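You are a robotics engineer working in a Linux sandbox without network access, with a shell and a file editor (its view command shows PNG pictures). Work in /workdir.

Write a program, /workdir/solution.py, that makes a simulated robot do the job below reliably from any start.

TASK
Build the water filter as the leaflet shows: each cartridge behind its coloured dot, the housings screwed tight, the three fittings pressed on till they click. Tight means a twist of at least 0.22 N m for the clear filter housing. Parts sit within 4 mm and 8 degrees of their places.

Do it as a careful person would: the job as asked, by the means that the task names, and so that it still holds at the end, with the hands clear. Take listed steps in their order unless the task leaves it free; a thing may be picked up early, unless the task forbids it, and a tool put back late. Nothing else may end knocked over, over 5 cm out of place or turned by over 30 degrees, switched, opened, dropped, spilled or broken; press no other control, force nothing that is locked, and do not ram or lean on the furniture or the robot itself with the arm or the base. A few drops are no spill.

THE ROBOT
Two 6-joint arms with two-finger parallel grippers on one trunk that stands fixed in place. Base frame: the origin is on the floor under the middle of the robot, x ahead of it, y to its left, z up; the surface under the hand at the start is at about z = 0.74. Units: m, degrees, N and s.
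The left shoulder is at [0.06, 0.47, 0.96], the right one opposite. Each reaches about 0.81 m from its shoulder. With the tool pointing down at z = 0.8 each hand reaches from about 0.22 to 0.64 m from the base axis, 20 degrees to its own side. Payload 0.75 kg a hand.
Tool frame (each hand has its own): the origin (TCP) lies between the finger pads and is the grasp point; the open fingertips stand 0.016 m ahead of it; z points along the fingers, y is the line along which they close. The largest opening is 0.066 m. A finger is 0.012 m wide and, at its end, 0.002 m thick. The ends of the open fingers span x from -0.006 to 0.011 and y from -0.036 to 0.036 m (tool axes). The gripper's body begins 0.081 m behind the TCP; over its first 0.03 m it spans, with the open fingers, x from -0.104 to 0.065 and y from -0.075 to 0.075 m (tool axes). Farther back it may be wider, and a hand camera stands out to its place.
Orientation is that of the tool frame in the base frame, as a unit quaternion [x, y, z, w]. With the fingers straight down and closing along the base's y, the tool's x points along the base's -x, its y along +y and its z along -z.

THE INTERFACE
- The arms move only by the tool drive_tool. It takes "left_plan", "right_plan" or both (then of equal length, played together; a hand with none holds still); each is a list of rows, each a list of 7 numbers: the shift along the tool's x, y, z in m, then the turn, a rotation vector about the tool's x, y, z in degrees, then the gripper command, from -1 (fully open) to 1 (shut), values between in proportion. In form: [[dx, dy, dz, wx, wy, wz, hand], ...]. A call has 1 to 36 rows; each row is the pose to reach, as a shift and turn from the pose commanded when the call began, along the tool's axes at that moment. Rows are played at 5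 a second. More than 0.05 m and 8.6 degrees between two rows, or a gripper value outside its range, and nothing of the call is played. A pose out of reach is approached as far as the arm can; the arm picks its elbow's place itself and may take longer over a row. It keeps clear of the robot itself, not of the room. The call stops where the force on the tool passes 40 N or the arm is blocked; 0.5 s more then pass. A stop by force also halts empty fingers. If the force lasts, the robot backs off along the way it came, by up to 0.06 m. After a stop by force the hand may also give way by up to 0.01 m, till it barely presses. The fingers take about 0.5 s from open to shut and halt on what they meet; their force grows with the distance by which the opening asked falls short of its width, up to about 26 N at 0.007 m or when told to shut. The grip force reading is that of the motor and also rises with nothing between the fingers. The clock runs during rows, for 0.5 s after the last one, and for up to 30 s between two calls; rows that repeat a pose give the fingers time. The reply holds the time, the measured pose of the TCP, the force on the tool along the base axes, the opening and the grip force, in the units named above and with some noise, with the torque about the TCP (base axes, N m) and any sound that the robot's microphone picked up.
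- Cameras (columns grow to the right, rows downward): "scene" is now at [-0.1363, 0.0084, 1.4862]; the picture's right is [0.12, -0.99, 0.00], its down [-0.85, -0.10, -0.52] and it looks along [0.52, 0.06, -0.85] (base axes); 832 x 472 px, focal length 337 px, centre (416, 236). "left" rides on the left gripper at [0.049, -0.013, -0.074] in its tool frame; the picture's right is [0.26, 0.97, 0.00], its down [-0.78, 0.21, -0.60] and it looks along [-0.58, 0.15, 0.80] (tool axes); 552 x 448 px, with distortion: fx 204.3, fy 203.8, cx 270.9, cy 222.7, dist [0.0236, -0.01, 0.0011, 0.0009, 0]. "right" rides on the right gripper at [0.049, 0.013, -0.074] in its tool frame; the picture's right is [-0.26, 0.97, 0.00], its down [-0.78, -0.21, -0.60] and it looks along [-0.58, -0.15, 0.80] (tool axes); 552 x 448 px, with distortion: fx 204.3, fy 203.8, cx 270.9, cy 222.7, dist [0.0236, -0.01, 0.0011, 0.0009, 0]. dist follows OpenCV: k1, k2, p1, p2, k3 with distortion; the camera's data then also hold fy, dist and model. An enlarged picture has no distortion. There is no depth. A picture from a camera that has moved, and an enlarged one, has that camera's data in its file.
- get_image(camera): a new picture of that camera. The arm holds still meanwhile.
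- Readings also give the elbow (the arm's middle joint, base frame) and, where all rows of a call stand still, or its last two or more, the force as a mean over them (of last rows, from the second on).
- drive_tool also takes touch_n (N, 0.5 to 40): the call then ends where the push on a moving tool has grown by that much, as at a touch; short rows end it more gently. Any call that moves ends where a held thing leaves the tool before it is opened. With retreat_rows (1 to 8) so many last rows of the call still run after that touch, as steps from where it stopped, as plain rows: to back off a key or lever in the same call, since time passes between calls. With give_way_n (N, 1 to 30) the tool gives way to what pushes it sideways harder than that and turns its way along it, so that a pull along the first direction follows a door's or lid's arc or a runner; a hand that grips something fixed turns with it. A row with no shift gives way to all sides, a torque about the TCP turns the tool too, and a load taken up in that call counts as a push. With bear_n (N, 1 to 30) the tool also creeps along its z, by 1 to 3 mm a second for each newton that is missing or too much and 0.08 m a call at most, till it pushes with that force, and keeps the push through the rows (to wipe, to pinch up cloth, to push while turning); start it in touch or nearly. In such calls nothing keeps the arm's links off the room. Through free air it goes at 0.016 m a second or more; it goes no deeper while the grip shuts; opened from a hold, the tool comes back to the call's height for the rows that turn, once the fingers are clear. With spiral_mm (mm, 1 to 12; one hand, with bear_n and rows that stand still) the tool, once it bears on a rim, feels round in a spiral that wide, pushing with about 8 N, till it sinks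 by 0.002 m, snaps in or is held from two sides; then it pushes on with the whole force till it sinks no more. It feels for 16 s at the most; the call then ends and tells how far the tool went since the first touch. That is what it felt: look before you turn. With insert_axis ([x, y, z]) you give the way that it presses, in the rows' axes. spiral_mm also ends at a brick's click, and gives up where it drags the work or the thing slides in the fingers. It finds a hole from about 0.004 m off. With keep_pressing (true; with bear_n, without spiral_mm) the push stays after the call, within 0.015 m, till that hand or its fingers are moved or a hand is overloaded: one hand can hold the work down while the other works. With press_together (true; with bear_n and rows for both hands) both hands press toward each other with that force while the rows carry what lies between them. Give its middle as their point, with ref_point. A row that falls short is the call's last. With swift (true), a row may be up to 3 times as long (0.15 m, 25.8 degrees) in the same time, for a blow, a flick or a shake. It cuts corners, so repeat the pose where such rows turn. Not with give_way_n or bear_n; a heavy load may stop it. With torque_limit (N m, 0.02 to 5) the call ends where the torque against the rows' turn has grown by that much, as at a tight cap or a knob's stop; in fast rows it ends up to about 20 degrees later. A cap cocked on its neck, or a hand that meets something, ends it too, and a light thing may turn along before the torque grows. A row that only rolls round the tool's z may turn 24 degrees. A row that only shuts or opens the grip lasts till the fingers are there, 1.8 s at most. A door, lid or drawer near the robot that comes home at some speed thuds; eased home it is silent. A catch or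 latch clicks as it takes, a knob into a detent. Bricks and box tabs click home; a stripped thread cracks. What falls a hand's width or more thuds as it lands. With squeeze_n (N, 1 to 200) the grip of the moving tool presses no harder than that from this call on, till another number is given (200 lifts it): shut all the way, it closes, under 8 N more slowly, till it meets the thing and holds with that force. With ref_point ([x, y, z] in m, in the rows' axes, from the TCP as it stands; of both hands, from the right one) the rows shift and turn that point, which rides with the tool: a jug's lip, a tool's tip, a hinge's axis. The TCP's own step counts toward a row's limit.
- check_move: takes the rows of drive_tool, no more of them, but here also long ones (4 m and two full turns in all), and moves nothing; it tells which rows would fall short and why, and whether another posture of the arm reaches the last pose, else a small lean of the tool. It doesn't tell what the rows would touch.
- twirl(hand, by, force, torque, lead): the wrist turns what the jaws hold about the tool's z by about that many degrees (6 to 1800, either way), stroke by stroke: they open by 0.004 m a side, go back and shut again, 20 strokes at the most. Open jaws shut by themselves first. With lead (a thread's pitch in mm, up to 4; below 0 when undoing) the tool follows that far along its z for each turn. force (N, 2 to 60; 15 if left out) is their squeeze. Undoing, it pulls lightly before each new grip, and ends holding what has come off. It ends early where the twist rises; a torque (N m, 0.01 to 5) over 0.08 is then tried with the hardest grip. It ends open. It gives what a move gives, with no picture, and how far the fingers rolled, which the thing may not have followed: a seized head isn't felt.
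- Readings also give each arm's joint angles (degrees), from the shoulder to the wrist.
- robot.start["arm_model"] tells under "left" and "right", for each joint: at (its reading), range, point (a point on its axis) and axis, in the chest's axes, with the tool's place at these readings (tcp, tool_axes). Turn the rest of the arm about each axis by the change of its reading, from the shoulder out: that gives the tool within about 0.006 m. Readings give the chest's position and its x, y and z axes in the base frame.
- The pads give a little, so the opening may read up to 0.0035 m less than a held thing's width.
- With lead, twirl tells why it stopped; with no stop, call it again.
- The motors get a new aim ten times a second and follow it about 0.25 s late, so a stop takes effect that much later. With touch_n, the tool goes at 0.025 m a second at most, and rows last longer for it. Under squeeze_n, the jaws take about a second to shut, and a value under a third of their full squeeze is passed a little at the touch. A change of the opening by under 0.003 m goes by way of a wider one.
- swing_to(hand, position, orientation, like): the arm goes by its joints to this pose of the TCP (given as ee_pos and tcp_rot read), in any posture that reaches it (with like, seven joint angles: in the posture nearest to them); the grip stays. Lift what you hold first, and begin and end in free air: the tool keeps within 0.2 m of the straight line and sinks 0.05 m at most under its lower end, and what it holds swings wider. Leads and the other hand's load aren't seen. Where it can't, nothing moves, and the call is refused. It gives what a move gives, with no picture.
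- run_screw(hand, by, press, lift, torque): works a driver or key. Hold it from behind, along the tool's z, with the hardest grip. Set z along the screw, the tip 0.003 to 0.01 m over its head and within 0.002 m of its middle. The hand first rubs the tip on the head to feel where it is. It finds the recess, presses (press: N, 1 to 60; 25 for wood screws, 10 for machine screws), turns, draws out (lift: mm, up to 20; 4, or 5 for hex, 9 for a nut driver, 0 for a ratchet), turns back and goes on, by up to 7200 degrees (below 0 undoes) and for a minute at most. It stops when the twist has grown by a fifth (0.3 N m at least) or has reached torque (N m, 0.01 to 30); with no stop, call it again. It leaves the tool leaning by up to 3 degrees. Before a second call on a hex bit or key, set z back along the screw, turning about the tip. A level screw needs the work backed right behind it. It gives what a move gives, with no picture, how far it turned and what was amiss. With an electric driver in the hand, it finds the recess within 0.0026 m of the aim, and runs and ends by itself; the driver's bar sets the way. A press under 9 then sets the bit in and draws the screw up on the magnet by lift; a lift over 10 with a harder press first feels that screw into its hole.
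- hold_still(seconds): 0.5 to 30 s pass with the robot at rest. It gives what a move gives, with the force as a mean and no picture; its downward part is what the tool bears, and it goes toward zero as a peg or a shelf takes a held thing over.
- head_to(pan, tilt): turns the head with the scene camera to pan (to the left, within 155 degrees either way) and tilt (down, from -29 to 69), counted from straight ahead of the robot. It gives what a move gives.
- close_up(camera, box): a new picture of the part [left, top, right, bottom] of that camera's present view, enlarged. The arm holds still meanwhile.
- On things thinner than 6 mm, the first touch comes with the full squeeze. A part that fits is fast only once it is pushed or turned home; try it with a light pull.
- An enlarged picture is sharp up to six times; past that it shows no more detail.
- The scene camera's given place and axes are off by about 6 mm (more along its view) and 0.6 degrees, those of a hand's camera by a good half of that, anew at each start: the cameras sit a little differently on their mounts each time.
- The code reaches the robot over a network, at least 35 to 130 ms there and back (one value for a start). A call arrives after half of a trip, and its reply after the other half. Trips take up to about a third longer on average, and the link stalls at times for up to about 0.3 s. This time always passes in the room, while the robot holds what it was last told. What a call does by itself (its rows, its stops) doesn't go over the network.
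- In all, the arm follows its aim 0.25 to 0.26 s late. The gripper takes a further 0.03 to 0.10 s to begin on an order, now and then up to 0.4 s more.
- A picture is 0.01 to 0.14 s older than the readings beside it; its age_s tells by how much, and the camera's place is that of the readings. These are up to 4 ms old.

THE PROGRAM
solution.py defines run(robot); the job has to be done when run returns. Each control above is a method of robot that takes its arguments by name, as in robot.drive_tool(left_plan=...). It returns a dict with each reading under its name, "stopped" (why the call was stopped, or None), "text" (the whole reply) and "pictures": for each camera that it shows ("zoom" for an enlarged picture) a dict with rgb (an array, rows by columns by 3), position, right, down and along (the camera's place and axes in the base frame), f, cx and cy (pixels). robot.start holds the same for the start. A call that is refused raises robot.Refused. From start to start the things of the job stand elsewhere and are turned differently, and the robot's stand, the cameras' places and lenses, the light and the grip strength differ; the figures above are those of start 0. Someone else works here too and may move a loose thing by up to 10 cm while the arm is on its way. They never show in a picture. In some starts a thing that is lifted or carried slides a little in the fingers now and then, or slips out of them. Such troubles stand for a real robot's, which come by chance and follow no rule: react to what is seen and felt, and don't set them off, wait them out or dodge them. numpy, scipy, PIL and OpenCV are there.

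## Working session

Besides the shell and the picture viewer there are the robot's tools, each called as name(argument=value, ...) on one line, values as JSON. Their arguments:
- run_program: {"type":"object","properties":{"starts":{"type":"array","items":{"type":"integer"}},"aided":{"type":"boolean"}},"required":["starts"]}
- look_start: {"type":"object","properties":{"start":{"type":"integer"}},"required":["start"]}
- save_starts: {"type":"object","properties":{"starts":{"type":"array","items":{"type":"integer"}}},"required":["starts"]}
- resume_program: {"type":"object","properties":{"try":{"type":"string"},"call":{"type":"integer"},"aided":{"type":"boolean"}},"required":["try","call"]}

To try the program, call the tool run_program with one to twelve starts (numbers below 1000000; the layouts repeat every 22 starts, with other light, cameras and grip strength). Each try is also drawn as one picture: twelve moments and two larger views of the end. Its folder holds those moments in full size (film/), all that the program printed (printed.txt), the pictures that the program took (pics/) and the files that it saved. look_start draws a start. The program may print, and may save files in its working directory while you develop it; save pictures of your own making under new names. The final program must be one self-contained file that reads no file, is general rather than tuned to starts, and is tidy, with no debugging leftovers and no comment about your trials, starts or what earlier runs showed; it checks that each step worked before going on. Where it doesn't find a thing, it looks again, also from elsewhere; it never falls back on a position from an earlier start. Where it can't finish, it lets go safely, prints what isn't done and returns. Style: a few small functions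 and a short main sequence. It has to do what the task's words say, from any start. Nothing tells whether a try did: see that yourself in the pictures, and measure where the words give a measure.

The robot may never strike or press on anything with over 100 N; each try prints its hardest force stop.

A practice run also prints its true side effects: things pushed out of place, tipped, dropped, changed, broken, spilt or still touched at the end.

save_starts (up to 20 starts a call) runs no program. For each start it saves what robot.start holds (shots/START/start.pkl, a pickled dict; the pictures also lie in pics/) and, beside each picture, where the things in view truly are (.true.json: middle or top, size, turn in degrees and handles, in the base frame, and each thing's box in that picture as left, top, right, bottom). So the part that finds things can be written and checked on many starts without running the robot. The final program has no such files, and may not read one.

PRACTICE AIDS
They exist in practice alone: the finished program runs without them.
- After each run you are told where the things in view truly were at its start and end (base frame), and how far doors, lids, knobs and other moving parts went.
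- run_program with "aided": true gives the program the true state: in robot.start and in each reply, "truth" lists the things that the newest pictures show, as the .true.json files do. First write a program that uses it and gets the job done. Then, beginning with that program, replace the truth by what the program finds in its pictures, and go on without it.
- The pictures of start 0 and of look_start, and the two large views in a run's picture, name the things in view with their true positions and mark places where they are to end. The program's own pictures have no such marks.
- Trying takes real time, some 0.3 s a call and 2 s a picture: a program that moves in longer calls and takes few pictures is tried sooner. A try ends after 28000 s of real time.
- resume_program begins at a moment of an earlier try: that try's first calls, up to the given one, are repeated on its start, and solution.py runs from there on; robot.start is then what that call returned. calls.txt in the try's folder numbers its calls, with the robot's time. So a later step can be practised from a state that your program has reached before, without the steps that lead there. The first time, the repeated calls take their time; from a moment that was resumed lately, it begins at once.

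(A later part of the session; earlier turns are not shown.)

```bash
cd /workdir; cat src/75_survey.py src/90_run.py; cat dev/h.py; cat dev/e13.py
```

```text
# ---------------------------------------------------------------- looking about

HAND_VIEWS = [(-0.1, 0.1, 50), (0.0, 0.33, -90), (-0.2, 0.25, 0), (-0.15, 0.08, -20)]


def find_base(bench):
    head, base = bench.head, bench.base
    spots = np.mgrid[0.3:0.8:0.004, -0.35:0.35:0.004, TABLE:1].reshape(3, -1).T
    for pan in (0, 15, -15):
        bench.robot.head_to(pan=pan, tilt=45)
        head.mount(bench.robot.get_image(camera="scene"))
        picture = head.picture(spots)
        for yaw in radians([0, 6, -6, 12, -12]):
            for spot in likely_spots(picture, BASE, spots, 2, [yaw]):
                base.put(frame(spot, UP * yaw), deviations(15, 3) * UPRIGHT)
                if read_base(bench, head):
                    bench.origin = base.pose() if bench.origin is None else bench.origin
                    return
    raise Setback("the filter base is not to be seen")


def read_base(bench, camera):
    """Look at the base, take the camera's white from it, and read its dots."""
    picture = camera.picture(apply(bench.base.pose(), BASE.hull))
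    if not bench.look(camera, bench.base, picture):
        return False
    picture.pose = camera.pose()
    picture.white = camera.white = picture.colour_at(apply(bench.base.pose(), BASE.skin))
    dots = apply(bench.base.pose(), DOTS)
    seen = ~hidden_by(dots[:, 1], picture.pose[:3, 3], bench.blockers(bench.base))
    bench.dots += np.array([picture.likeness(dots, colour).mean(1) * seen for colour in DOT_COLOURS]).T
    return True


def cartridge_order(bench):
    """The cartridge for each boss, by the dots."""
    orders = sorted(permutations(range(3)), key=lambda order: -bench.dots[range(3), order].sum())
    if bench.dots[range(3), orders[0]].sum() - bench.dots[range(3), orders[1]].sum() < 0.3:
        raise Setback("the coloured dots cannot be read")
    return [CARTRIDGES[k] for k in orders[0]]


def calibrate(bench, arm):
    """Learn where the hand's camera and joints truly are, from the fingers and from the base."""
    side = np.sign(arm.shoulder[1])
    for first, shift, turn, tilt in ((True, (-0.1, 0.08, 0.23), 0, 15), (False, (-0.06, 0.04, 0.22), 30, 30)):
        place = bench.base.pose()[:3, 3] + np.multiply(shift, (1, side, 1))
        bearing = np.arctan2(*(place - arm.shoulder)[1::-1])
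        bench.travel(arm, arm.within_reach(tool_pose(place, bearing + radians(turn) * side, radians(tilt))))
        for opening in (0.025, OPEN) if first else ():
            arm.grip(opening)
            arm.grip(opening)
            edges = finger_edges(arm.width)
            bench.observe(arm.camera, arm.camera.picture(apply(arm.pose(), edges[:, :3]), True), arm, lambda *_: edges)
        read_base(bench, arm.camera)
    bench.park()


def survey(bench, camera):
    """Check the loose parts' places on the table, and look for those that are missing, in this kit's area first."""
    table = bench.spots(0.05, 0)
    picture = camera.picture(np.vstack([table, table + 0.1 * UP]))
    for part in [] if camera.arm else bench.loose():
        if not hidden_by(apply(part.pose(), part.shape.skin), picture.pose[:3, 3], bench.blockers(part)).any():
            pose = aligned(picture, part.shape, part.foot(), [yaw_of(part.pose())])
            if judge(picture, part.shape, pose, bench.blockers(part)).sureness < 0.8 * part.sureness:
                part.forget()
    for (area, least), kind in product([(THIS_KIT, SURE), (ANYWHERE, 1.2 * SURE)], EASIEST_FIRST):
        if bench.missing(kind):
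            shapes = [kind] + [shape for shape in FALLEN if shape.upright is kind and kind in bench.upset]
            hints = [hint for shape in shapes for hint in sightings(bench, picture, shape, area)]
            identify(bench, camera, sorted(hints, key=attrgetter("sureness"), reverse=True), least)


def sightings(bench, picture, shape, area):
    """The places in the area where the picture best shows this shape."""
    fallen = shape is not shape.upright
    spots = bench.spots(0.005 if fallen else 0.003, shape.radius - 0.004, area)
    spots = spots[~hidden_by(spots + shape.skin[-1, 2] * UP, picture.pose[:3, 3], bench.blockers()) | (shape is RING) | fallen]
    spots = likely_spots(picture, shape, spots, len(bench.missing(shape.upright)) + 3, shape.yaws(10) if fallen else [0])
    return [max(examine(picture, shape, spot, bench.blockers()), key=attrgetter("sureness")) for spot in spots]


def identify(bench, camera, hints, least):
    """Put missing parts where a closer look bears out a hint; a part may rest there in more ways than one."""
    for hint in hints:
        spot, missing = hint.pose[:3, 3], bench.missing(hint.shape.upright)
        if missing and hint.sureness > 0.7 * least * bench.doubt(spot) and gap_to_cylinders(spot, bench.cylinders()) > hint.shape.radius - 0.005:
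            picture = camera.picture(np.vstack([apply(frame(spot, UP * yaw), hint.shape.hull) for yaw in hint.shape.yaws(30)]))
            rivals = [rival for rival in hints if norm(rival.pose[:3, 3] - spot) < 0.015]
            found = max([one for rival in rivals for one in examine(picture, rival.shape, rival.pose[:3, 3], bench.blockers())],
                        key=attrgetter("credence"))
            if found.sureness > least * bench.doubt(spot):
                missing[0].shape, missing[0].sureness = found.shape, hint.sureness
                missing[0].put(found.pose, found.shape.leeway((4, 4, 0), 0, 6))


def find(bench, shape):
    """The loose parts of this shape, looked for from the head and, if need be, from the hands."""
    def found():
        return [part for part in bench.known() if part.shape.upright is shape and not part.seated]

    def complete():
        return found() and all(part.anchor is not None for part in bench.parts if part.shape.height > 0.05)

    bench.park()
    survey(bench, bench.head)
    for arm in bench.arms:
        side = np.sign(arm.shoulder[1])
        for x, y, azimuth in HAND_VIEWS:
            if not complete():
                view = tool_pose(apply(bench.origin, (x, y * side, 0.26)), radians(azimuth) * side, 0)
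                bench.travel(arm, arm.within_reach(view))
                bench.look(arm.camera, bench.base)
                survey(bench, arm.camera)
        bench.park()
    if not found():
        raise Setback(f"no {shape.name} is to be seen")
    return found()


# ---------------------------------------------------------------- the job

TRIES = 10


def put_aside(bench, part, rank):
    """Put a held part down on the table, at the handiest place or the next handiest."""
    places = places_to_put(bench, part, part.shape, part.carrier, part.local(), free_spots(bench, part))
    set_down(bench, part, places[5 * rank][1])


def recover(bench):
    """After a setback: put down what is held, and take the hands clear."""
    bench.upset |= {part.shape.upright for part in bench.known() if part.carrier in bench.arms or part.shape.height > 0.05}
    for arm, attempt in product(bench.arms, range(3)):
        try:
            for part in bench.held(arm):
                if arm.width < part.shape.grip_width - 0.006:
                    part.forget()
                elif attempt < 2:
                    put_aside(bench, part, attempt)
                else:
                    part.forget()
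                    for _ in range(3):
                        arm.bear(2, 25)
            if arm.opening < OPEN:
                arm.grip(OPEN)
            bench.park([arm])
        except Setback as trouble:
            print("setback:", trouble)


def persist(bench, step, goal):
    """Repeat a step till it returns the part in its place, with a fresh start after each setback."""
    for attempt in range(TRIES):
        try:
            part = step(bench, goal, attempt)
            if part:
                return part
        except Setback as trouble:
            print("setback:", trouble)
            recover(bench)
            bench.base.loosen(BASE_SHIFTS[1])
            if not read_base(bench, bench.head):
                find_base(bench)
    raise Setback(f"the {goal.shape.name} is not in place")


def install(bench, seat, attempt):
    """Make one move toward getting a part of the seat's shape onto the seat."""
    left = left_on(bench, seat) if attempt else []
    if left and left[0].seated:
        return left[0]
    parts = left or find(bench, seat.shape)
    standing = [part for part in parts if part.shape is seat.shape]
    _, grasp, part, goal = plan(bench, standing, seat) if standing else plan_righting(bench, parts[0])
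    pick(bench, part, grasp)
    if goal is seat:
        mount(bench, part, grasp, seat)
        return part
    if goal.shape is not part.shape:
        part.regard_as_righted(grasp.turn)
    set_down(bench, part, seat_pose(goal))


def build(bench):
    base, bosses, fill = bench.base, [1, 0, 2], partial(persist, bench, install)
    for k in bosses:
        fill(Seat(RING, base, (*BOSSES[k], 0.028), None, 0.015, 0.027))
    order = cartridge_order(bench)
    cartridges = [fill(Seat(order[k], base, (*BOSSES[k], 0.0435), None, 0.0115, 0.012)) for k in bosses]
    for cartridge in cartridges:
        fill(Seat(CAP, cartridge, (0, 0, 0.0943), None, 0.006, 0.006))
    for k in bosses:
        persist(bench, screw, fill(Seat(HOUSING, base, (*BOSSES[k], ON_THREAD), None, 0.0035, 0.111)))
    for shape, yaw in ((ELBOW, np.pi / 2), (KNOB, None), (SPOUT, -np.pi / 2)):
        fill(Seat(shape, base, (*STUBS[shape.name], 0.028), yaw, 0.012, 0.012))


def run(robot):
    bench = Bench(robot)
    try:
        bench.park()
        find_base(bench)
        for arm in bench.arms:
            calibrate(bench, arm)
        build(bench)
        print("The water filter is built.")
    except Setback as trouble:
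        print("Not done:", trouble)
    recover(bench)

# ---- experiment helpers
import pickle, time
from PIL import Image
np.set_printoptions(precision=2, suppress=True, linewidth=170)
def mm(v): return np.round(np.array(v) * ([1000] * 3 + [57.3] * 3)[:len(v)], 1)
def draw(pic, model, pose, name):
    px, n, c, _ = linearise(pic, model, pose, np.eye(6)[:, :1]); im = pic.rgb.copy(); im[pic.usable == 0] *= 0.8; im[pic.usable == 0, 2] += 30
    im = im.clip(0, 255).astype(np.uint8)
    if len(px):
        o, s = pic.nearest_edges(px, n, c, 2)
        for p, oo, ss in zip(px, o, s): cv2.circle(im, tuple(np.round(p).astype(int).tolist()), 1, (0, 220, 0) if abs(oo) < 1 and ss > .3 else (255, 0, 255), -1)
    Image.fromarray(im).save(name, quality=88)
def extra(r): return [l[:250] for l in r['text'].split('\n') if not l.startswith(('clock', 'left_', 'right_', 'chest', 'head pan', 'left joints', 'right joints', 'truth'))]
import traceback, base64, zlib
FILE = []; FITS = []; MOVES = []; N = [0, 0, 0]; LAST = {}
def log(*a):
    if not FILE: FILE.append(open('log.txt', 'w'))
    print('#%d' % N[1], *a, file=FILE[0], flush=True)
def brief(a, tag=''):
    r = a.reply; log(tag, 't%.0f' % r['clock'], mm(a.pose()[:3, 3]), 'F', r[a.side + '_force'], 'M', r[a.side + '_moment'], 'w', a.width, extra(r))
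class Spy:
    def __init__(s, robot): s.robot = robot; s.start = robot.start; s.Refused = robot.Refused
    def __getattr__(s, name):
        def call(**kw):
            if N[1] > CAP_CALLS: raise KeyboardInterrupt
            N[1] += 1; r = getattr(s.robot, name)(**kw); LAST['r'] = r
            if kw.get('camera') == 'scene' and 'truth' in r: LAST['truth'] = r['truth']
            e = [l for l in extra(r) if not l.startswith('stops so far')]
            if e and name not in ('close_up', 'get_image'): log('   ', name, [l.replace('; the commanded pose is now the measured one', ' C=M').replace('approached as far as the arm can', '').replace('it sank and bears again, or is held from two sides', 'sank')[:150] for l in e])
            return r
        return call
_fit = fit
def fit(picture, model, pose, spread):
    f = _fit(picture, model, pose, spread); LAST['f'] = f, spread; return f
_observe = Bench.observe
def observe(self, camera, picture, body, model):
    before = body.pose(); ok = _observe(self, camera, picture, body, model); f, spread = LAST['f']; N[0] += 1
    name = body.shape.name if hasattr(body, 'shape') else 'fingers'
    draw(picture, model, f.pose, 'fit%03d_%s.jpg' % (N[0], name.replace(' ', '_')))
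    FITS.append(dict(n=N[0], call=N[1], name=name, cam=picture.pose, f=picture.focal, c=picture.centre, usable=np.packbits(picture.usable), prior=before, pose=f.pose, spread=spread, q=f.quality, count=f.count, camera=camera.name, hand=camera.arm.pose() if camera.arm else None))
    log('  fit%d' % N[0], camera.name, name, 'OK' if ok else 'BAD', 'q%.2f' % f.quality, 'n%d' % f.count, 'chi%.1f' % norm(f.unknowns), mm(difference(f.pose, before)))
    return ok
Bench.observe = observe
_lower = Arm.lower
def lower(self, pose, point=PINCH, tolerance=0.015, back=UP):
    n = N[1]
    try: _lower(self, pose, point, tolerance, back)
    finally:
        miss = apply(self.pose(), point) - apply(pose, point)
        MOVES.append(dict(call=N[1], n=N[1] - n, miss=miss, tol=tolerance, angles=self.angles))
        if N[1] - n > 8: log('  lower x%d' % (N[1] - n), mm(miss), np.degrees(self.angles).round(), 'lead', mm(self.lead.ravel()), 'F', self.force)
Arm.lower = lower
def dump(): pickle.dump((FITS, MOVES), open('log.pkl', 'wb'))
def truth_text(T, names, every=False): return [(t['name'][:5], *t['centre'], t['yaw'], t['tilt']) for t in T if any(n in t['name'] for n in names) and (every or t['foot_top_z'][0] > 0.745 or t['tilt'] or 'base' in t['name'])]
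def show(robot, *names):
    if 'truth' in LAST: log('  truth', truth_text(robot.get_image(camera='scene')['truth'], names))
def hook(name, before=None, after=None, owner=None):
    old = getattr(owner, name) if owner else globals()[name]
    def new(*a, **k):
        if before: before(*a)
        r = old(*a, **k)
        if after: after(r, *a)
        return r
    setattr(owner, name, new) if owner else globals().__setitem__(name, new)
def print(*a, **k):
    import builtins; builtins.print(*a, **k)
    if 'file' not in k: log('PRINT', *a)
def logged(name):
    old = globals()[name]
    def new(*a):
        t = time.time(); r = old(*a); LAST[name] = r, time.time() - t; return r
    globals()[name] = new
_cheapest = cheapest
def plan_after(r, b, parts, seat=None):
    cost, g, part, goal = r; c = b.tool_costs(g.arm, part, grasp_poses(part.foot(), part.shape, [g.azimuth], [g.tilt])[0], 0.05)[0]
    log('PLAN', part.shape.name, 'direct' if goal is seat else 'RELAY %s %s yaw %.0f' % ('RIGHT' * (goal.shape is not part.shape), mm(goal.at), np.degrees(goal.yaw)), g.arm.side, np.degrees(g[1:]).round(), mm(part.foot()), 'pick cost %.1f of %.1f' % (c, cost))
hook('plan', after=plan_after); hook('plan_righting', after=plan_after)
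hook('pick', after=lambda r, b, p, g: log('in hand', mm(apply(p.local(), (0, 0, p.shape.grip_height))), g.arm.width))
def bear_before(a, force, *r):
    for p in LAST['b'].held(a): log('  bear', force, 'foot in base', mm(apply(inv(LAST['b'].base.pose()), p.pose()[:3, 3])), 'tool yaw %.0f' % np.degrees(yaw_of(inv(LAST['b'].base.pose()) @ a.pose())), 'slid', mm(difference(p.local(), p.anchor)))
def bear_after(r, a, force, *x):
    for p in LAST['b'].held(a): log('  sunk', mm(apply(inv(LAST['b'].base.pose()), p.pose()[:3, 3])), a.force, a.width)
hook('bear', bear_before, bear_after, Arm)
def las_after(r, b, p, seat, scope):
    T = inv(b.base.pose()) @ p.pose(); log('  seen', mm(T[:3, 3]), 'lean', np.degrees(T[:2, 2]).round(1))
def swing_before(a, angles): LAST['low'] = a.pose()[2, 3]
def swing_after(r, a, angles):
    for p in LAST['b'].held(a): log('  carried', p.shape.name, 'foot at %.0f' % (1000 * (p.pose()[2, 3] - TABLE)), 'sag %.0f' % (1000 * (a.command - a.reading)[2, 3]))
hook('swing', swing_before, swing_after, Arm)
hook('look_at_seat', after=las_after)
hook('put', before=lambda p, anchor, spread, carrier=None: carrier and p.anchor is not None and log('  sits', mm(difference(p.local(), anchor))), owner=Thing)
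hook('forget', before=lambda p: log('FORGET', p.shape.name, mm(p.pose()[:3, 3])), owner=Thing)
hook('judge', after=lambda r, pic, sh, pose, bl: (r[0] < 0.32 and sh is sh.upright or pic.focal > 1100 and r[0] > 0.22) and log('  judge', sh.name, '%.2f/%.2f' % (r[0], r[3]), mm(r[1][:2, 3]), '%.0f' % np.degrees(yaw_of(r[1])), 'f%d' % pic.focal))
hook('plan_strokes', after=lambda r, b, *h: log('STROKES', r[0].side, np.degrees(r[1]).round(), np.degrees(r[2][[0, -1]]).round()))
def stroke_after(r, a, axis, angle):
    LAST['turn'] = LAST.get('turn', 0) + np.degrees(r[0]); T = truth_text(a.robot.get_image(camera='scene')['truth'], ['housing', 'base']) if 'truth' in LAST and WATCH else ''
    log('  stroke %.0f sum %.0f' % (np.degrees(r[0]), LAST['turn']), bool(r[1]), T and [t[1:] for t in T if t[0] == 'water' or norm(np.array(t[1:3]) - axis[:2]) < .03])
hook('stroke', after=stroke_after)
hook('cartridge_order', before=lambda b: log('DOTS', *b.dots))
CAP_CALLS = 1400; WATCH = False; STATE = None; DONE = []
def save_state(b):
    things = [b.base] + b.parts; owners = things + b.arms
    start = dict(b.start0, pictures={k: dict(v, rgb=np.zeros(v['rgb'].shape, np.uint8)) for k, v in b.start0['pictures'].items()}, truth=None)
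    s = dict(start=start, mean=b.belief.mean, cov=b.belief.covariance, done=list(DONE), origin=b.origin, dots=b.dots, call=N[1],
             things=[(t.anchor, owners.index(t.carrier) if t.carrier else None, t.seated, t.sureness) for t in things], arms=[(a.lead, a.opening, a.command) for a in b.arms],
             cams=[(c.given, c.white, dict(c.lens, rgb=np.zeros(c.lens['rgb'].shape, np.uint8))) for c in [b.head] + [a.camera for a in b.arms]])
    open('state%02d_call%d.txt' % (len(DONE), N[1]), 'w').write('STATE = %r\n' % base64.b64encode(zlib.compress(pickle.dumps(s))))
def restore(robot):
    s = pickle.loads(zlib.decompress(base64.b64decode(STATE))); now = robot.start; robot.start = s['start']; b = Bench(robot); things = [b.base] + b.parts; owners = things + b.arms
    for a, v in zip(b.arms, s['arms']): a.read(now); a.lead, a.opening, a.command = v
    b.belief.mean, b.belief.covariance, b.origin, b.dots = s['mean'], s['cov'], s['origin'], s['dots']
    for t, (anchor, k, seated, sure) in zip(things, s['things']): t.anchor, t.carrier, t.seated, t.sureness = anchor, None if k is None else owners[k], seated, sure
    for c, v in zip([b.head] + [a.camera for a in b.arms], s['cams']): c.given, c.white, c.lens = v
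    LAST['skip'] = s['done']; N[1] = s['call']; return b
_persist = persist
def persist(b, step, what):
    if len(DONE) < len(LAST.get('skip', [])): DONE.append(LAST['skip'][len(DONE)]); return DONE[-1] is not None and b.parts[DONE[-1]]
    if len(DONE) >= STOP: raise Setback('dev stop')
    save_state(b); LAST['turn'] = 0; log('STEP', len(DONE), 'install' if step is install else 'screw', what.shape.name, 'real %.0f s' % (time.time() - LAST['t0']))
    r = _persist(b, step, what)
    DONE.append(r and b.parts.index(r)); dump(); show(b.robot, what.shape.name, 'base'); return r
STOP = 99
def init_after(r, b, robot): LAST['b'] = b; b.start0 = robot.start
hook('__init__', after=init_after, owner=Bench)
_run = run
def run(robot):
    LAST['t0'] = time.time()
    try:
        if STATE:
            b = restore(Spy(robot))
            try: build(b)
            except Setback as e: print('Not done:', e)
            recover(b)
        else: _run(Spy(robot))
    except KeyboardInterrupt: log('PRINT call cap')
    except Exception: log(traceback.format_exc()); raise
    finally: dump(); log('END real %.0f s' % (time.time() - LAST['t0']), 'began %.0f' % (LAST['t0'] % 100000), 'cpu %.0f' % time.process_time())

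CAP_CALLS = 520
def build(b):
    key = int(round(b.base.pose()[0, 3] * 1e4)); rnd = np.random.default_rng(key)
    for sh in EASIEST_FIRST:
        try: find(b, sh)
        except Setback as e: print(e)
        if not any(b.missing(s) for s in EASIEST_FIRST): break
    order = [CARTRIDGES[rnd.integers(3)], HOUSING, ELBOW, CAP, SPOUT]
    for sh in [order[k] for k in rnd.permutation(5)]:
        try:
            p = [p for p in b.loose() if p.shape is sh][0]
            c = b.station_costs(p, p.foot(), 0.05) + np.roll(own_costs(sh), steps_of(yaw_of(p.pose())), 1) + abs(TILTS - radians(50))[:, None] * 30
            cost, g = cheapest(c[..., None], b.arms)
            if not np.isfinite(cost): continue
            v = [v for v in FALLEN if v.upright is sh][0]
            pick(b, p, g); spin = g.azimuth - yaw_of(p.pose()) + np.pi
            lie = frame(UP * (0.03 if sh in (SPOUT, ELBOW) else v.grip_height), (0, -np.pi / 2, 0)) @ frame(-UP * min(sh.grip_height, 0.06))
            hold = p.local() @ frame(rotvec=UP * spin) @ inv(lie)
            L = [a for a in places_to_put(b, p, v, g.arm, hold, free_spots(b, p)) if a[0] < 16]
            if not L: log('no place'); recover(b); continue
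            place = L[rnd.integers(len(L))][1]
            b.travel(g.arm, raised(place, 0.025 if sh is CAP else 0.012) @ inv(hold)); g.arm.grip(OPEN); g.arm.lift(0.08, 0.01)
            b.upset.add(sh); p.forget(); recover(b)
            def truth(tag):
                if 'truth' in LAST: log(tag, sh.name, [(t['centre'], t['yaw'], t['tilt']) for t in b.robot.get_image(camera='scene')['truth'] if sh.name in t['name']])
            truth('PRINT LAID')
            for attempt in range(6):
                try:
                    F = [q for q in find(b, sh) if q.shape is not sh]
                    if not F: break
                    _, grasp, q, goal = plan_righting(b, F[0]); pick(b, q, grasp)
                    if goal.shape is not q.shape: q.regard_as_righted(grasp.turn)
                    set_down(b, q, seat_pose(goal)); b.park(); truth('PRINT MOVED')
                except Setback as e: print('setback:', e); recover(b); truth('PRINT AFTER')
                if sum(q.shape.upright is sh for q in b.known()) == 0 and attempt: break
        except (Setback, IndexError) as e:
            print('setback', e); recover(b)
```

```bash
cd /workdir; cat src/25_shapes.py src/35_detect.py src/40_belief.py
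```

```text
class Shape:
    """A kind of part: turned profiles and bent tubes about its upright axis, and where it is gripped (mm)."""

    def __init__(self, name, colour, profiles, grip_height, grip_width, tubes=()):
        self.name, self.colour, self.profiles = name, colour, profiles
        self.upright, self.lie, self.round = self, np.eye(4), not tubes
        self.grip_height, self.grip_width = grip_height / 1000, grip_width / 1000
        self.tubes = [(np.insert(path, 1, 0, axis=1) / 1000, radius / 1000, contrast) for path, radius, contrast in tubes]
        rims = np.array([row[:2] for profile in profiles for row in profile]) / 1000
        self.radius = rims[:, 0].max()
        self.solids = np.array([(0, 0, self.radius, 0, rims[:, 1].max())] + [
            (x, 0, radius, z - radius, z + radius) for path, radius, _ in self.tubes for a, b in zip(path, path[1:])
            for x, _, z in np.linspace(a, b, int(norm(b - a) / 0.009) + 2)[1:]])
        self.height = self.solids[:, 4].max()
        self.skin = np.outer(np.linspace(0.1, 0.9, 7), UP * rims[:, 1].max())
        self.hull = np.array([(x + r * np.cos(a), r * np.sin(a), z) for x, _, r, *ends in self.solids for z in ends
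                              for a in np.arange(0, 2 * np.pi, np.pi / 6 if r > 0.008 else np.pi / 2)])

    def cylinders(self, pose):
        return placed(self.solids, pose)

    def yaws(self, step):
        return radians(np.arange(0, 1 if self.round else 360, step))

    def leeway(self, mm, lean, turn):
        """A spread of its pose; a turn does not show on a round part."""
        return deviations(np.array(mm), np.array([lean, lean, turn * (not self.round)]))

    def edges(self, eye, step):
        edges = np.vstack([turned_edges(profile, eye, step) for profile in self.profiles]
                          + [tube_edges(*tube, eye, step) for tube in self.tubes])
        core = [np.array([0, 0, r - 1, z_low, z - 1]) / 1000 for profile in self.profiles
                for (r, z, *_), (_, z_low, *_) in zip(profile, profile[1:]) if z - z_low > 8]
        return edges[~hidden_by(edges[:, :3], eye, core)]


class Fallen(Shape):
    """A part on its side or on its head, a quarter turn from the shape it is righted to. Its frame lies on the table
    under its grip; the grip is given by its place on the part (x, z), its height and its width (mm)."""

    def __init__(self, righted, pitch, roll, grip, grip_height, grip_width):
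        self.righted, self.upright, self.tubes = righted, righted.upright, []
        self.name, self.colour = "fallen " + self.upright.name, righted.colour
        self.grip_height, self.grip_width = grip_height / 1000, grip_width / 1000
        self.round, self.radius = self.upright.round and pitch == 180, min(self.upright.radius, self.grip_height)
        self.lie = (frame(UP * self.grip_height, (0, -radians(pitch), 0)) @ frame(rotvec=UP * radians(roll))
                    @ frame(np.insert(grip, 1, 0) / -1000))
        balls = np.array([(x, 0, z, r) for x, _, r, bottom, top in self.upright.solids
                          for z in np.linspace(bottom, top, 2 * int((top - bottom) / (r + 0.002)) + 3)[1::2]])
        self.hull = apply(self.lie, self.upright.hull)
        self.height = self.hull[:, 2].max()
        (x, y, z), r = apply(self.lie, balls[:, :3]).T, balls[:, 3]
        top = np.minimum(z + r, self.height)
        self.solids = np.c_[x, y, r, 0 * z, top]
        self.skin = np.vstack([np.c_[x, y + side * r, (z + top) / 2][:6] for side in (-0.65, 0.65)])

    def righting(self, spin):
        """The frame of the righted shape in its own; one that is round may be tipped over any side."""
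        return frame(rotvec=UP * spin) @ self.lie @ inv(self.righted.lie)

    def edges(self, eye, step):
        return moved_edges(partial(self.upright.edges, step=step), self.lie, eye)


def outline(contrast, *corners):
    return [(*corner, contrast, None) for corner in corners]


def cartridge(name, colour, contrast):
    nub = outline(ANY if contrast == ANY else LIGHT, (4.2, 101), (5.7, 100)) + [(5.7, 95.5, None, None)]
    return Shape(name + " cartridge", colour, [nub, outline(contrast, (16.7, 94.4), (17.5, 92.9), (17.5, 0))], 60, 34.6)


WHITE = Colour(0.34, 0.328, 0.03, 0.8, 0.5)
RING = Shape("ring", Colour(0.59, 0.17, 0.08, 0.5, 0.8), [outline(RED, (28.35, 6), (28.95, 5.4), (28.95, 0.6), (28.35, 0)),
                                                          outline(RED, (-24.6, 6), (-24, 5.4), (-24, 0.6), (-24.6, 0))], 3, 58)
BEADS = np.array([(0.0265 * np.cos(a), 0.0265 * np.sin(a), 0.003, 0, 0.006) for a in np.arange(30) * np.pi / 15])
RING.skin = BEADS[::3, :3] + 0.001 * UP
CARTRIDGES = [cartridge("white", WHITE, ANY), cartridge("black", Colour(0.34, 0.33, 0.06, 0.2, 0.55), DARK),
              cartridge("green", Colour(0.24, 0.33, 0.05, 0.38, 0.7), GREEN)]
CAP = Shape("end piece", Colour(0.19, 0.51, 0.1, 0.55, 0.8), [outline(BLUE, (11.5, 12), (14, 9.5), (14, 0))], 7, 28)
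HOUSING = Shape("housing", Colour(0.32, 0.35, 0.04, 0.75, 0.8),
                [outline(PALE, (24.4, 125), (27.8, 121.8)) + [(27.8, 17, None, None)], [(28.7, 17, ANY, ANY), (28.7, 0, ANY, None)]], 94, 55.5)
ELBOW = Shape("elbow", Colour(0.327, 0.345, 0.04, 0.45, 0.7), [[(8.5, 30, ANY, None), (10.5, 28, ANY, ANY), (10.5, 0, ANY, None)]], 16, 21,
              [([(11, 21.5), (21.9, 21.5)], 6.3, ANY), ([(22.1, 21.5), (25.4, 21.5)], 5.2, BLUE)])
KNOB = Shape("knob", Colour(0.58, 0.2, 0.125, 0.6, 0.8), [outline(RED, (9.4, 20.1), (12.6, 16.7), (12.6, 0))], 12, 25)
SPOUT = Shape("spout", Colour(0.35, 0.32, 0.09, 0.5, 2), [[(9.5, 24.3, ANY, ANY), (15, 19.5, ANY, ANY), (15, 0, ANY, None)]], 80, 8,
              [([(0, 26), (0, 112), (2.5, 122), (12.5, 132), (27, 136), (39.5, 135.5), (49.5, 132.5), (55, 123), (56, 102)], 4, ANY)])
CAP_ON_EDGE, KNOB_ON_EDGE = Fallen(CAP, 90, 0, (0, 5.5), 14, 28), Fallen(KNOB, 90, 0, (0, 9), 12.6, 25)
ELBOWS_ON_SIDE = [Fallen(ELBOW, 90, roll, (7.5, 21.5), 9, 35.9) for roll in (102, -102)]
FALLEN = [*(Fallen(kind, 90, 0, (0, 47), 17.5, 34.6) for kind in CARTRIDGES), Fallen(HOUSING, 90, 0, (0, 62), 28.3, 55.5),
          CAP_ON_EDGE, Fallen(CAP_ON_EDGE, 180, 0, (0, 5.5), 6.5, 28), Fallen(KNOB_ON_EDGE, 180, 0, (0, 9), 11, 25),
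          *ELBOWS_ON_SIDE, Fallen(ELBOWS_ON_SIDE[0], 180, 90, (7.5, 21.5), 8.5, 35.9),
          *(Fallen(SPOUT, 95, roll, (0, 45), 13, 8) for roll in (92.5, -92.5))]
EASIEST_FIRST = [*CARTRIDGES[:0:-1], CAP, KNOB, HOUSING, CARTRIDGES[0], RING, ELBOW, SPOUT]

# The filter base, in its own frame: x to the back, y to the left, z up from the table.
SLAB, BEVEL = (0.060, 0.125, 0.028), 0.0034
BOSSES = [(0.022, 0.083), (0.022, 0.0), (0.022, -0.083)]
STUBS = {"elbow": (-0.042, 0.1), "knob": (-0.042, -0.04), "spout": (-0.042, -0.1)}
DOTS = np.array([[(-0.06, y + 0.0215 + side, 0.014) for side in (-0.002, 0, 0.002)] for _, y in BOSSES])
DOT_COLOURS = [Colour(0.36, 0.31, 0.05, 0.55, 0.5), Colour(0.4, 0.26, 0.2, 0.09, 0.6), Colour(0.28, 0.3, 0.04, 0.27, 0.6)]
BOSS = [(21.3, 43, ANY, None), (23, 41.2, ANY, None), (23, 33.5, None, None), (22.7, 28, None, None)]
PEG = [(4.2, 55, LIGHT, None), (5.9, 53.5, ANY, None), (5.9, 44, None, None), (5.9, 43, None, None)]
STUB = outline(BRASS, (2.6, 39.1), (4.25, 37.7), (4.25, 28))
BASE = Shape("base", Colour(0.33, 0.33, 0.3, 1, 3), [BOSS], 0, 0)
BASE.edges, BASE.hull = base_edges, np.array([(x, y, z) for x in (-1, 1) for y in (-1, 1) for z in (0, 2)]) * SLAB
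BASE.skin = np.array([(-0.022, y, SLAB[2]) for y in np.linspace(-0.11, 0.11, 12)])
BASE.solids = np.array([(*at, *size) for at in BOSSES for size in ((0.023, 0, 0.043), (0.006, 0, 0.055))]
                       + [(*at, 0.005, 0, 0.04) for at in STUBS.values()])

# The hand, in the tool's frame; a finger's y counts from its inner face.
FINGER = np.array([[8.15, 0, 16], [-1.6, 0, 16], [-20.35, 5.4, -35], [8.15, 2.16, 16], [14.5, 15.3, -15]]) / 1000
FINGER_HULL = np.array([[9, -1, 17], [-2.5, -1, 17], [9, 3.5, 17], [-2.5, 3.5, 17], [-30, 6, -60], [27, 6, -60],
                        [16, 17, -15], [26, 40, -50], [-26, 40, -50]]) / 1000
PINCH = np.array([0.0035, 0, 0.0115])
HAND_BOXES = np.array([[-35, 35, -75, 75, -111, -81], [35, 65, -33, 33, -100, -70], [-104, -35, -25, 25, -125, -81],
                       [-40, 40, -40, 40, -220, -111]]) / 1000



# ---------------------------------------------------------------- finding things on the table

def visible_edges(picture, shape, blockers):
    """The shape's edge model for this picture, less what upright cylinders hide."""
    def model(eye, pose):
        edges = shape.edges(eye, np.clip(5 * norm(eye) / picture.focal, 0.0007, 0.003))
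        return edges[~hidden_by(apply(pose, edges[:, :3]), picture.pose[:3, 3], blockers)]
    return model


def outline_merits(picture, edges, pose, spots):
    """How well each edge point shows with the pose shifted to each spot."""
    pixels = picture.project(apply(pose, edges[:, :3]) + (spots - pose[:3, 3])[:, None])
    return picture.agreement(pixels, picture.normals(edges, pose), edges[:, 9].astype(int), 1.5)


def spot_merits(picture, shape, spots, yaw):
    """How well the shape's colour and the outline of its body show at each spot."""
    likeness = picture.likeness(spots[:, None] + apply(frame(rotvec=UP * yaw), shape.skin), shape.colour).mean(1)
    merit, tiles = np.sqrt(likeness), np.round(spots[:, :2] / 0.09) @ (1, 1000)
    for tile in np.unique(tiles[likeness > 0.25]):
        these = (tiles == tile) & (likeness > 0.25)
        middle = frame(spots[these].mean(0), UP * yaw)
        edges = shape.edges(apply(inv(middle), picture.pose[:3, 3]), 0.004)
        body = edges[norm(edges[:, :2], axis=1) < shape.radius + 0.001] if shape.tubes else edges
        merit[these] *= outline_merits(picture, body, middle, spots[these]).mean(1)
    return merit * (likeness > 0.25)


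def likely_spots(picture, shape, spots, count, yaws):
    return peaks(spots, np.max([spot_merits(picture, shape, spots, yaw) for yaw in yaws], 0), 0.012, count, 0.1) if len(spots) else []


def aligned(picture, shape, spot, yaws):
    """The pose near a spot that explains the most edges in the picture."""
    near, merits = spot + np.mgrid[-4:5, -4:5, :1].reshape(3, -1).T * 0.001, []
    for yaw in yaws:
        pose = frame(spot, UP * yaw)
        eye = apply(inv(pose), picture.pose[:3, 3])
        edges = shape.edges(eye, 0.002)
        cells = picture.project(apply(pose, edges[:, :3])) / picture.focal * norm(eye) // 0.003
        distinct = np.unique(cells, axis=0, return_index=True)[1]
        merits.append((outline_merits(picture, edges[distinct], pose, near) - 0.2).sum(1))
    turn, shift = np.unravel_index(np.argmax(merits), np.shape(merits))
    return frame(near[shift], UP * yaws[turn])


def right_way_round(picture, shape, pose):
    """From -1 to 1: whether the part's nearer end shows a dark socket if it is the foot, and none if it is the top."""
    body, (_, _, radius, _, top) = pose @ shape.lie, shape.upright.solids[0]
    from_top = unit(apply(inv(body), picture.pose[:3, 3]) - UP * top / 2)[2]
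    middle, face = [picture.colour_at(apply(body, CIRCLE * r + UP * top * (from_top > 0))).sum() + TOE for r in (0.002, 0.72 * radius)]
    return np.tanh(5 * (0.25 - np.log(face / middle))) * np.tanh(3 * from_top) * (shape.upright is not HOUSING)


def judge(picture, shape, pose, blockers):
    """How sure it is that the shape rests about there, its best pose, and how it ranks among the ways that the part may rest."""
    spread = np.diag(deviations(np.array([2, 2, 1]), np.array([0.7, 0.7, 4])))
    found = refine(picture, visible_edges(picture, shape, blockers), pose, spread, np.zeros(6), (4, 3, 2.5))
    skin = apply(found.pose, shape.skin)
    seen = ~hidden_by(skin, picture.pose[:3, 3], blockers)
    sureness = found.quality * np.sqrt(picture.likeness(skin[None], shape.colour)[0] @ seen / max(seen.sum(), 0.6 * len(skin)))
    credence = sureness * (1 + 0.25 * right_way_round(picture, shape, found.pose) + 0.1 * (shape is shape.upright))
    return Sighting(sureness, frame((*found.pose[:2, 3], TABLE), UP * yaw_of(found.pose)), shape, credence)


def examine(picture, shape, spot, blockers):
    """Sightings of the shape near a spot: the best if it stands, one for each way that it may point if it has fallen."""
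    sectors = np.array_split(shape.yaws(5), 1 if shape.round or shape is shape.upright else 8)
    return [judge(picture, shape, aligned(picture, shape, spot, yaws), blockers) for yaws in sectors]
# ---------------------------------------------------------------- what is known, and how well

class Belief:
    """A Kalman filter over all that is uncertain; each arm, camera and thing owns a block of it."""

    def __init__(self):
        self.mean, self.covariance = np.zeros(0), np.zeros((0, 0))

    def add(self, spread):
        self.mean = np.r_[self.mean, 0 * spread]
        self.covariance = block_diag(self.covariance, np.diag(spread ** 2))
        return slice(len(self.mean) - len(spread), len(self.mean))

    def state(self):
        return self.mean.copy(), self.covariance.copy()

    def restore(self, state):
        self.mean, self.covariance = (array.copy() for array in state)

    def loosen(self, block, covariance, keep=1.0):
        self.mean[block] *= keep
        self.covariance[block] *= keep
        self.covariance[:, block] *= keep
        self.covariance[block, block] += covariance

    def slope(self, pose_of):
        pose = pose_of(self.mean)
        return np.array([difference(pose_of(self.mean + step), pose) for step in np.eye(len(self.mean)) * 1e-5]).T * 1e5

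    def replace(self, block, pose_of):
        """Let the block stand for the error of that pose from now on."""
        change = np.eye(len(self.mean))
        change[block] = self.slope(pose_of)
        self.covariance = change @ self.covariance @ change.T
        self.mean[block] = 0

    def spread(self, pose_of, noise):
        """The spread of a pose, and how unit normal unknowns of that spread bear on the belief."""
        slope = self.slope(pose_of)
        spread = cholesky(slope @ self.covariance @ slope.T + np.diag(noise ** 2))
        return spread, self.covariance @ slope.T @ inv(spread).T

    def learn(self, gain, found):
        self.mean += gain @ found.unknowns
        self.covariance -= gain @ (np.eye(6) - found.covariance) @ gain.T


class Thing:
    """A thing with an uncertain pose, either in the room or on its carrier (a hand, the base)."""

    def __init__(self, belief, shape):
        self.belief, self.shape, self.block = belief, shape, belief.add(np.zeros(6))
        self.carrier, self.anchor, self.seated, self.sureness = None, None, False, SURE

    def local(self, x=None):
        return twisted(self.anchor, (self.belief.mean if x is None else x)[self.block])

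    def pose(self, x=None):
        return self.carrier.pose(x) @ self.local(x) if self.carrier else self.local(x)

    def foot(self):
        """Where its foot would be if it stood upright about its grip."""
        return apply(self.pose(), UP * self.shape.grip_height) - UP * self.shape.grip_height

    def forget(self):
        self.shape, self.carrier, self.anchor = self.shape.upright, None, None

    def put(self, anchor, spread, carrier=None):
        self.carrier, self.anchor = carrier, anchor
        self.belief.loosen(self.block, np.diag(spread ** 2), keep=0)

    def loosen(self, spread):
        self.belief.loosen(self.block, np.diag(spread ** 2))

    def regard_as_righted(self, spin):
        anchor, self.shape = self.local() @ self.shape.righting(spin), self.shape.righted
        self.put(anchor, self.shape.leeway((1, 1, 1), 2, 2), self.carrier)

    def hand_to(self, carrier):
        def relative(x):
            return inv(carrier.pose(x)) @ self.pose(x) if carrier else self.pose(x)
        anchor = relative(self.belief.mean)
        self.belief.replace(self.block, relative)
        self.carrier, self.anchor = carrier, anchor


class Camera:
    """A camera that sits a little off its given place, on the head or on a hand."""

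    def __init__(self, robot, belief, name, mount_error, arm=None):
        self.robot, self.belief, self.name, self.arm = robot, belief, name, arm
        self.block = belief.add(mount_error)
        self.white = np.full(3, 180, np.float32)
        self.mount(robot.start)

    def mount(self, reply):
        self.lens = reply["pictures"][self.name]
        self.given = (inv(self.arm.reading) if self.arm else np.eye(4)) @ camera_pose(self.lens)

    def pose(self, x=None):
        own = twisted(self.given, (self.belief.mean if x is None else x)[self.block])
        return self.arm.pose(x) @ own if self.arm else own

    def picture(self, points, fingers=False):
        """An enlarged picture that shows as much of these points as the camera sees."""
        size = np.array(self.lens["rgb"].shape[1::-1])
        points = np.vstack([points + shift for shift in np.r_[np.eye(3), -np.eye(3)] * 0.012])
        pixels = Picture(self.lens, self.pose()).project(points).clip(0, size)
        extent = size * np.clip((np.ptp(pixels, axis=0) / size).max(), 0.17, 1)
        corner = ((pixels.min(0) + pixels.max(0) - extent) / 2).clip(0, size - extent)
        reply = self.robot.close_up(camera=self.name, box=[int(v) for v in (*corner, *(corner + extent))])
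        picture = Picture(reply["pictures"]["zoom"], self.pose(), self.white)
        for side in (1, -1) if self.arm and not fingers else ():
            picture.hide(apply(self.arm.pose(), (FINGER_HULL + (0, self.arm.width / 2, 0)) * (1, side, 1)))
        return picture
```

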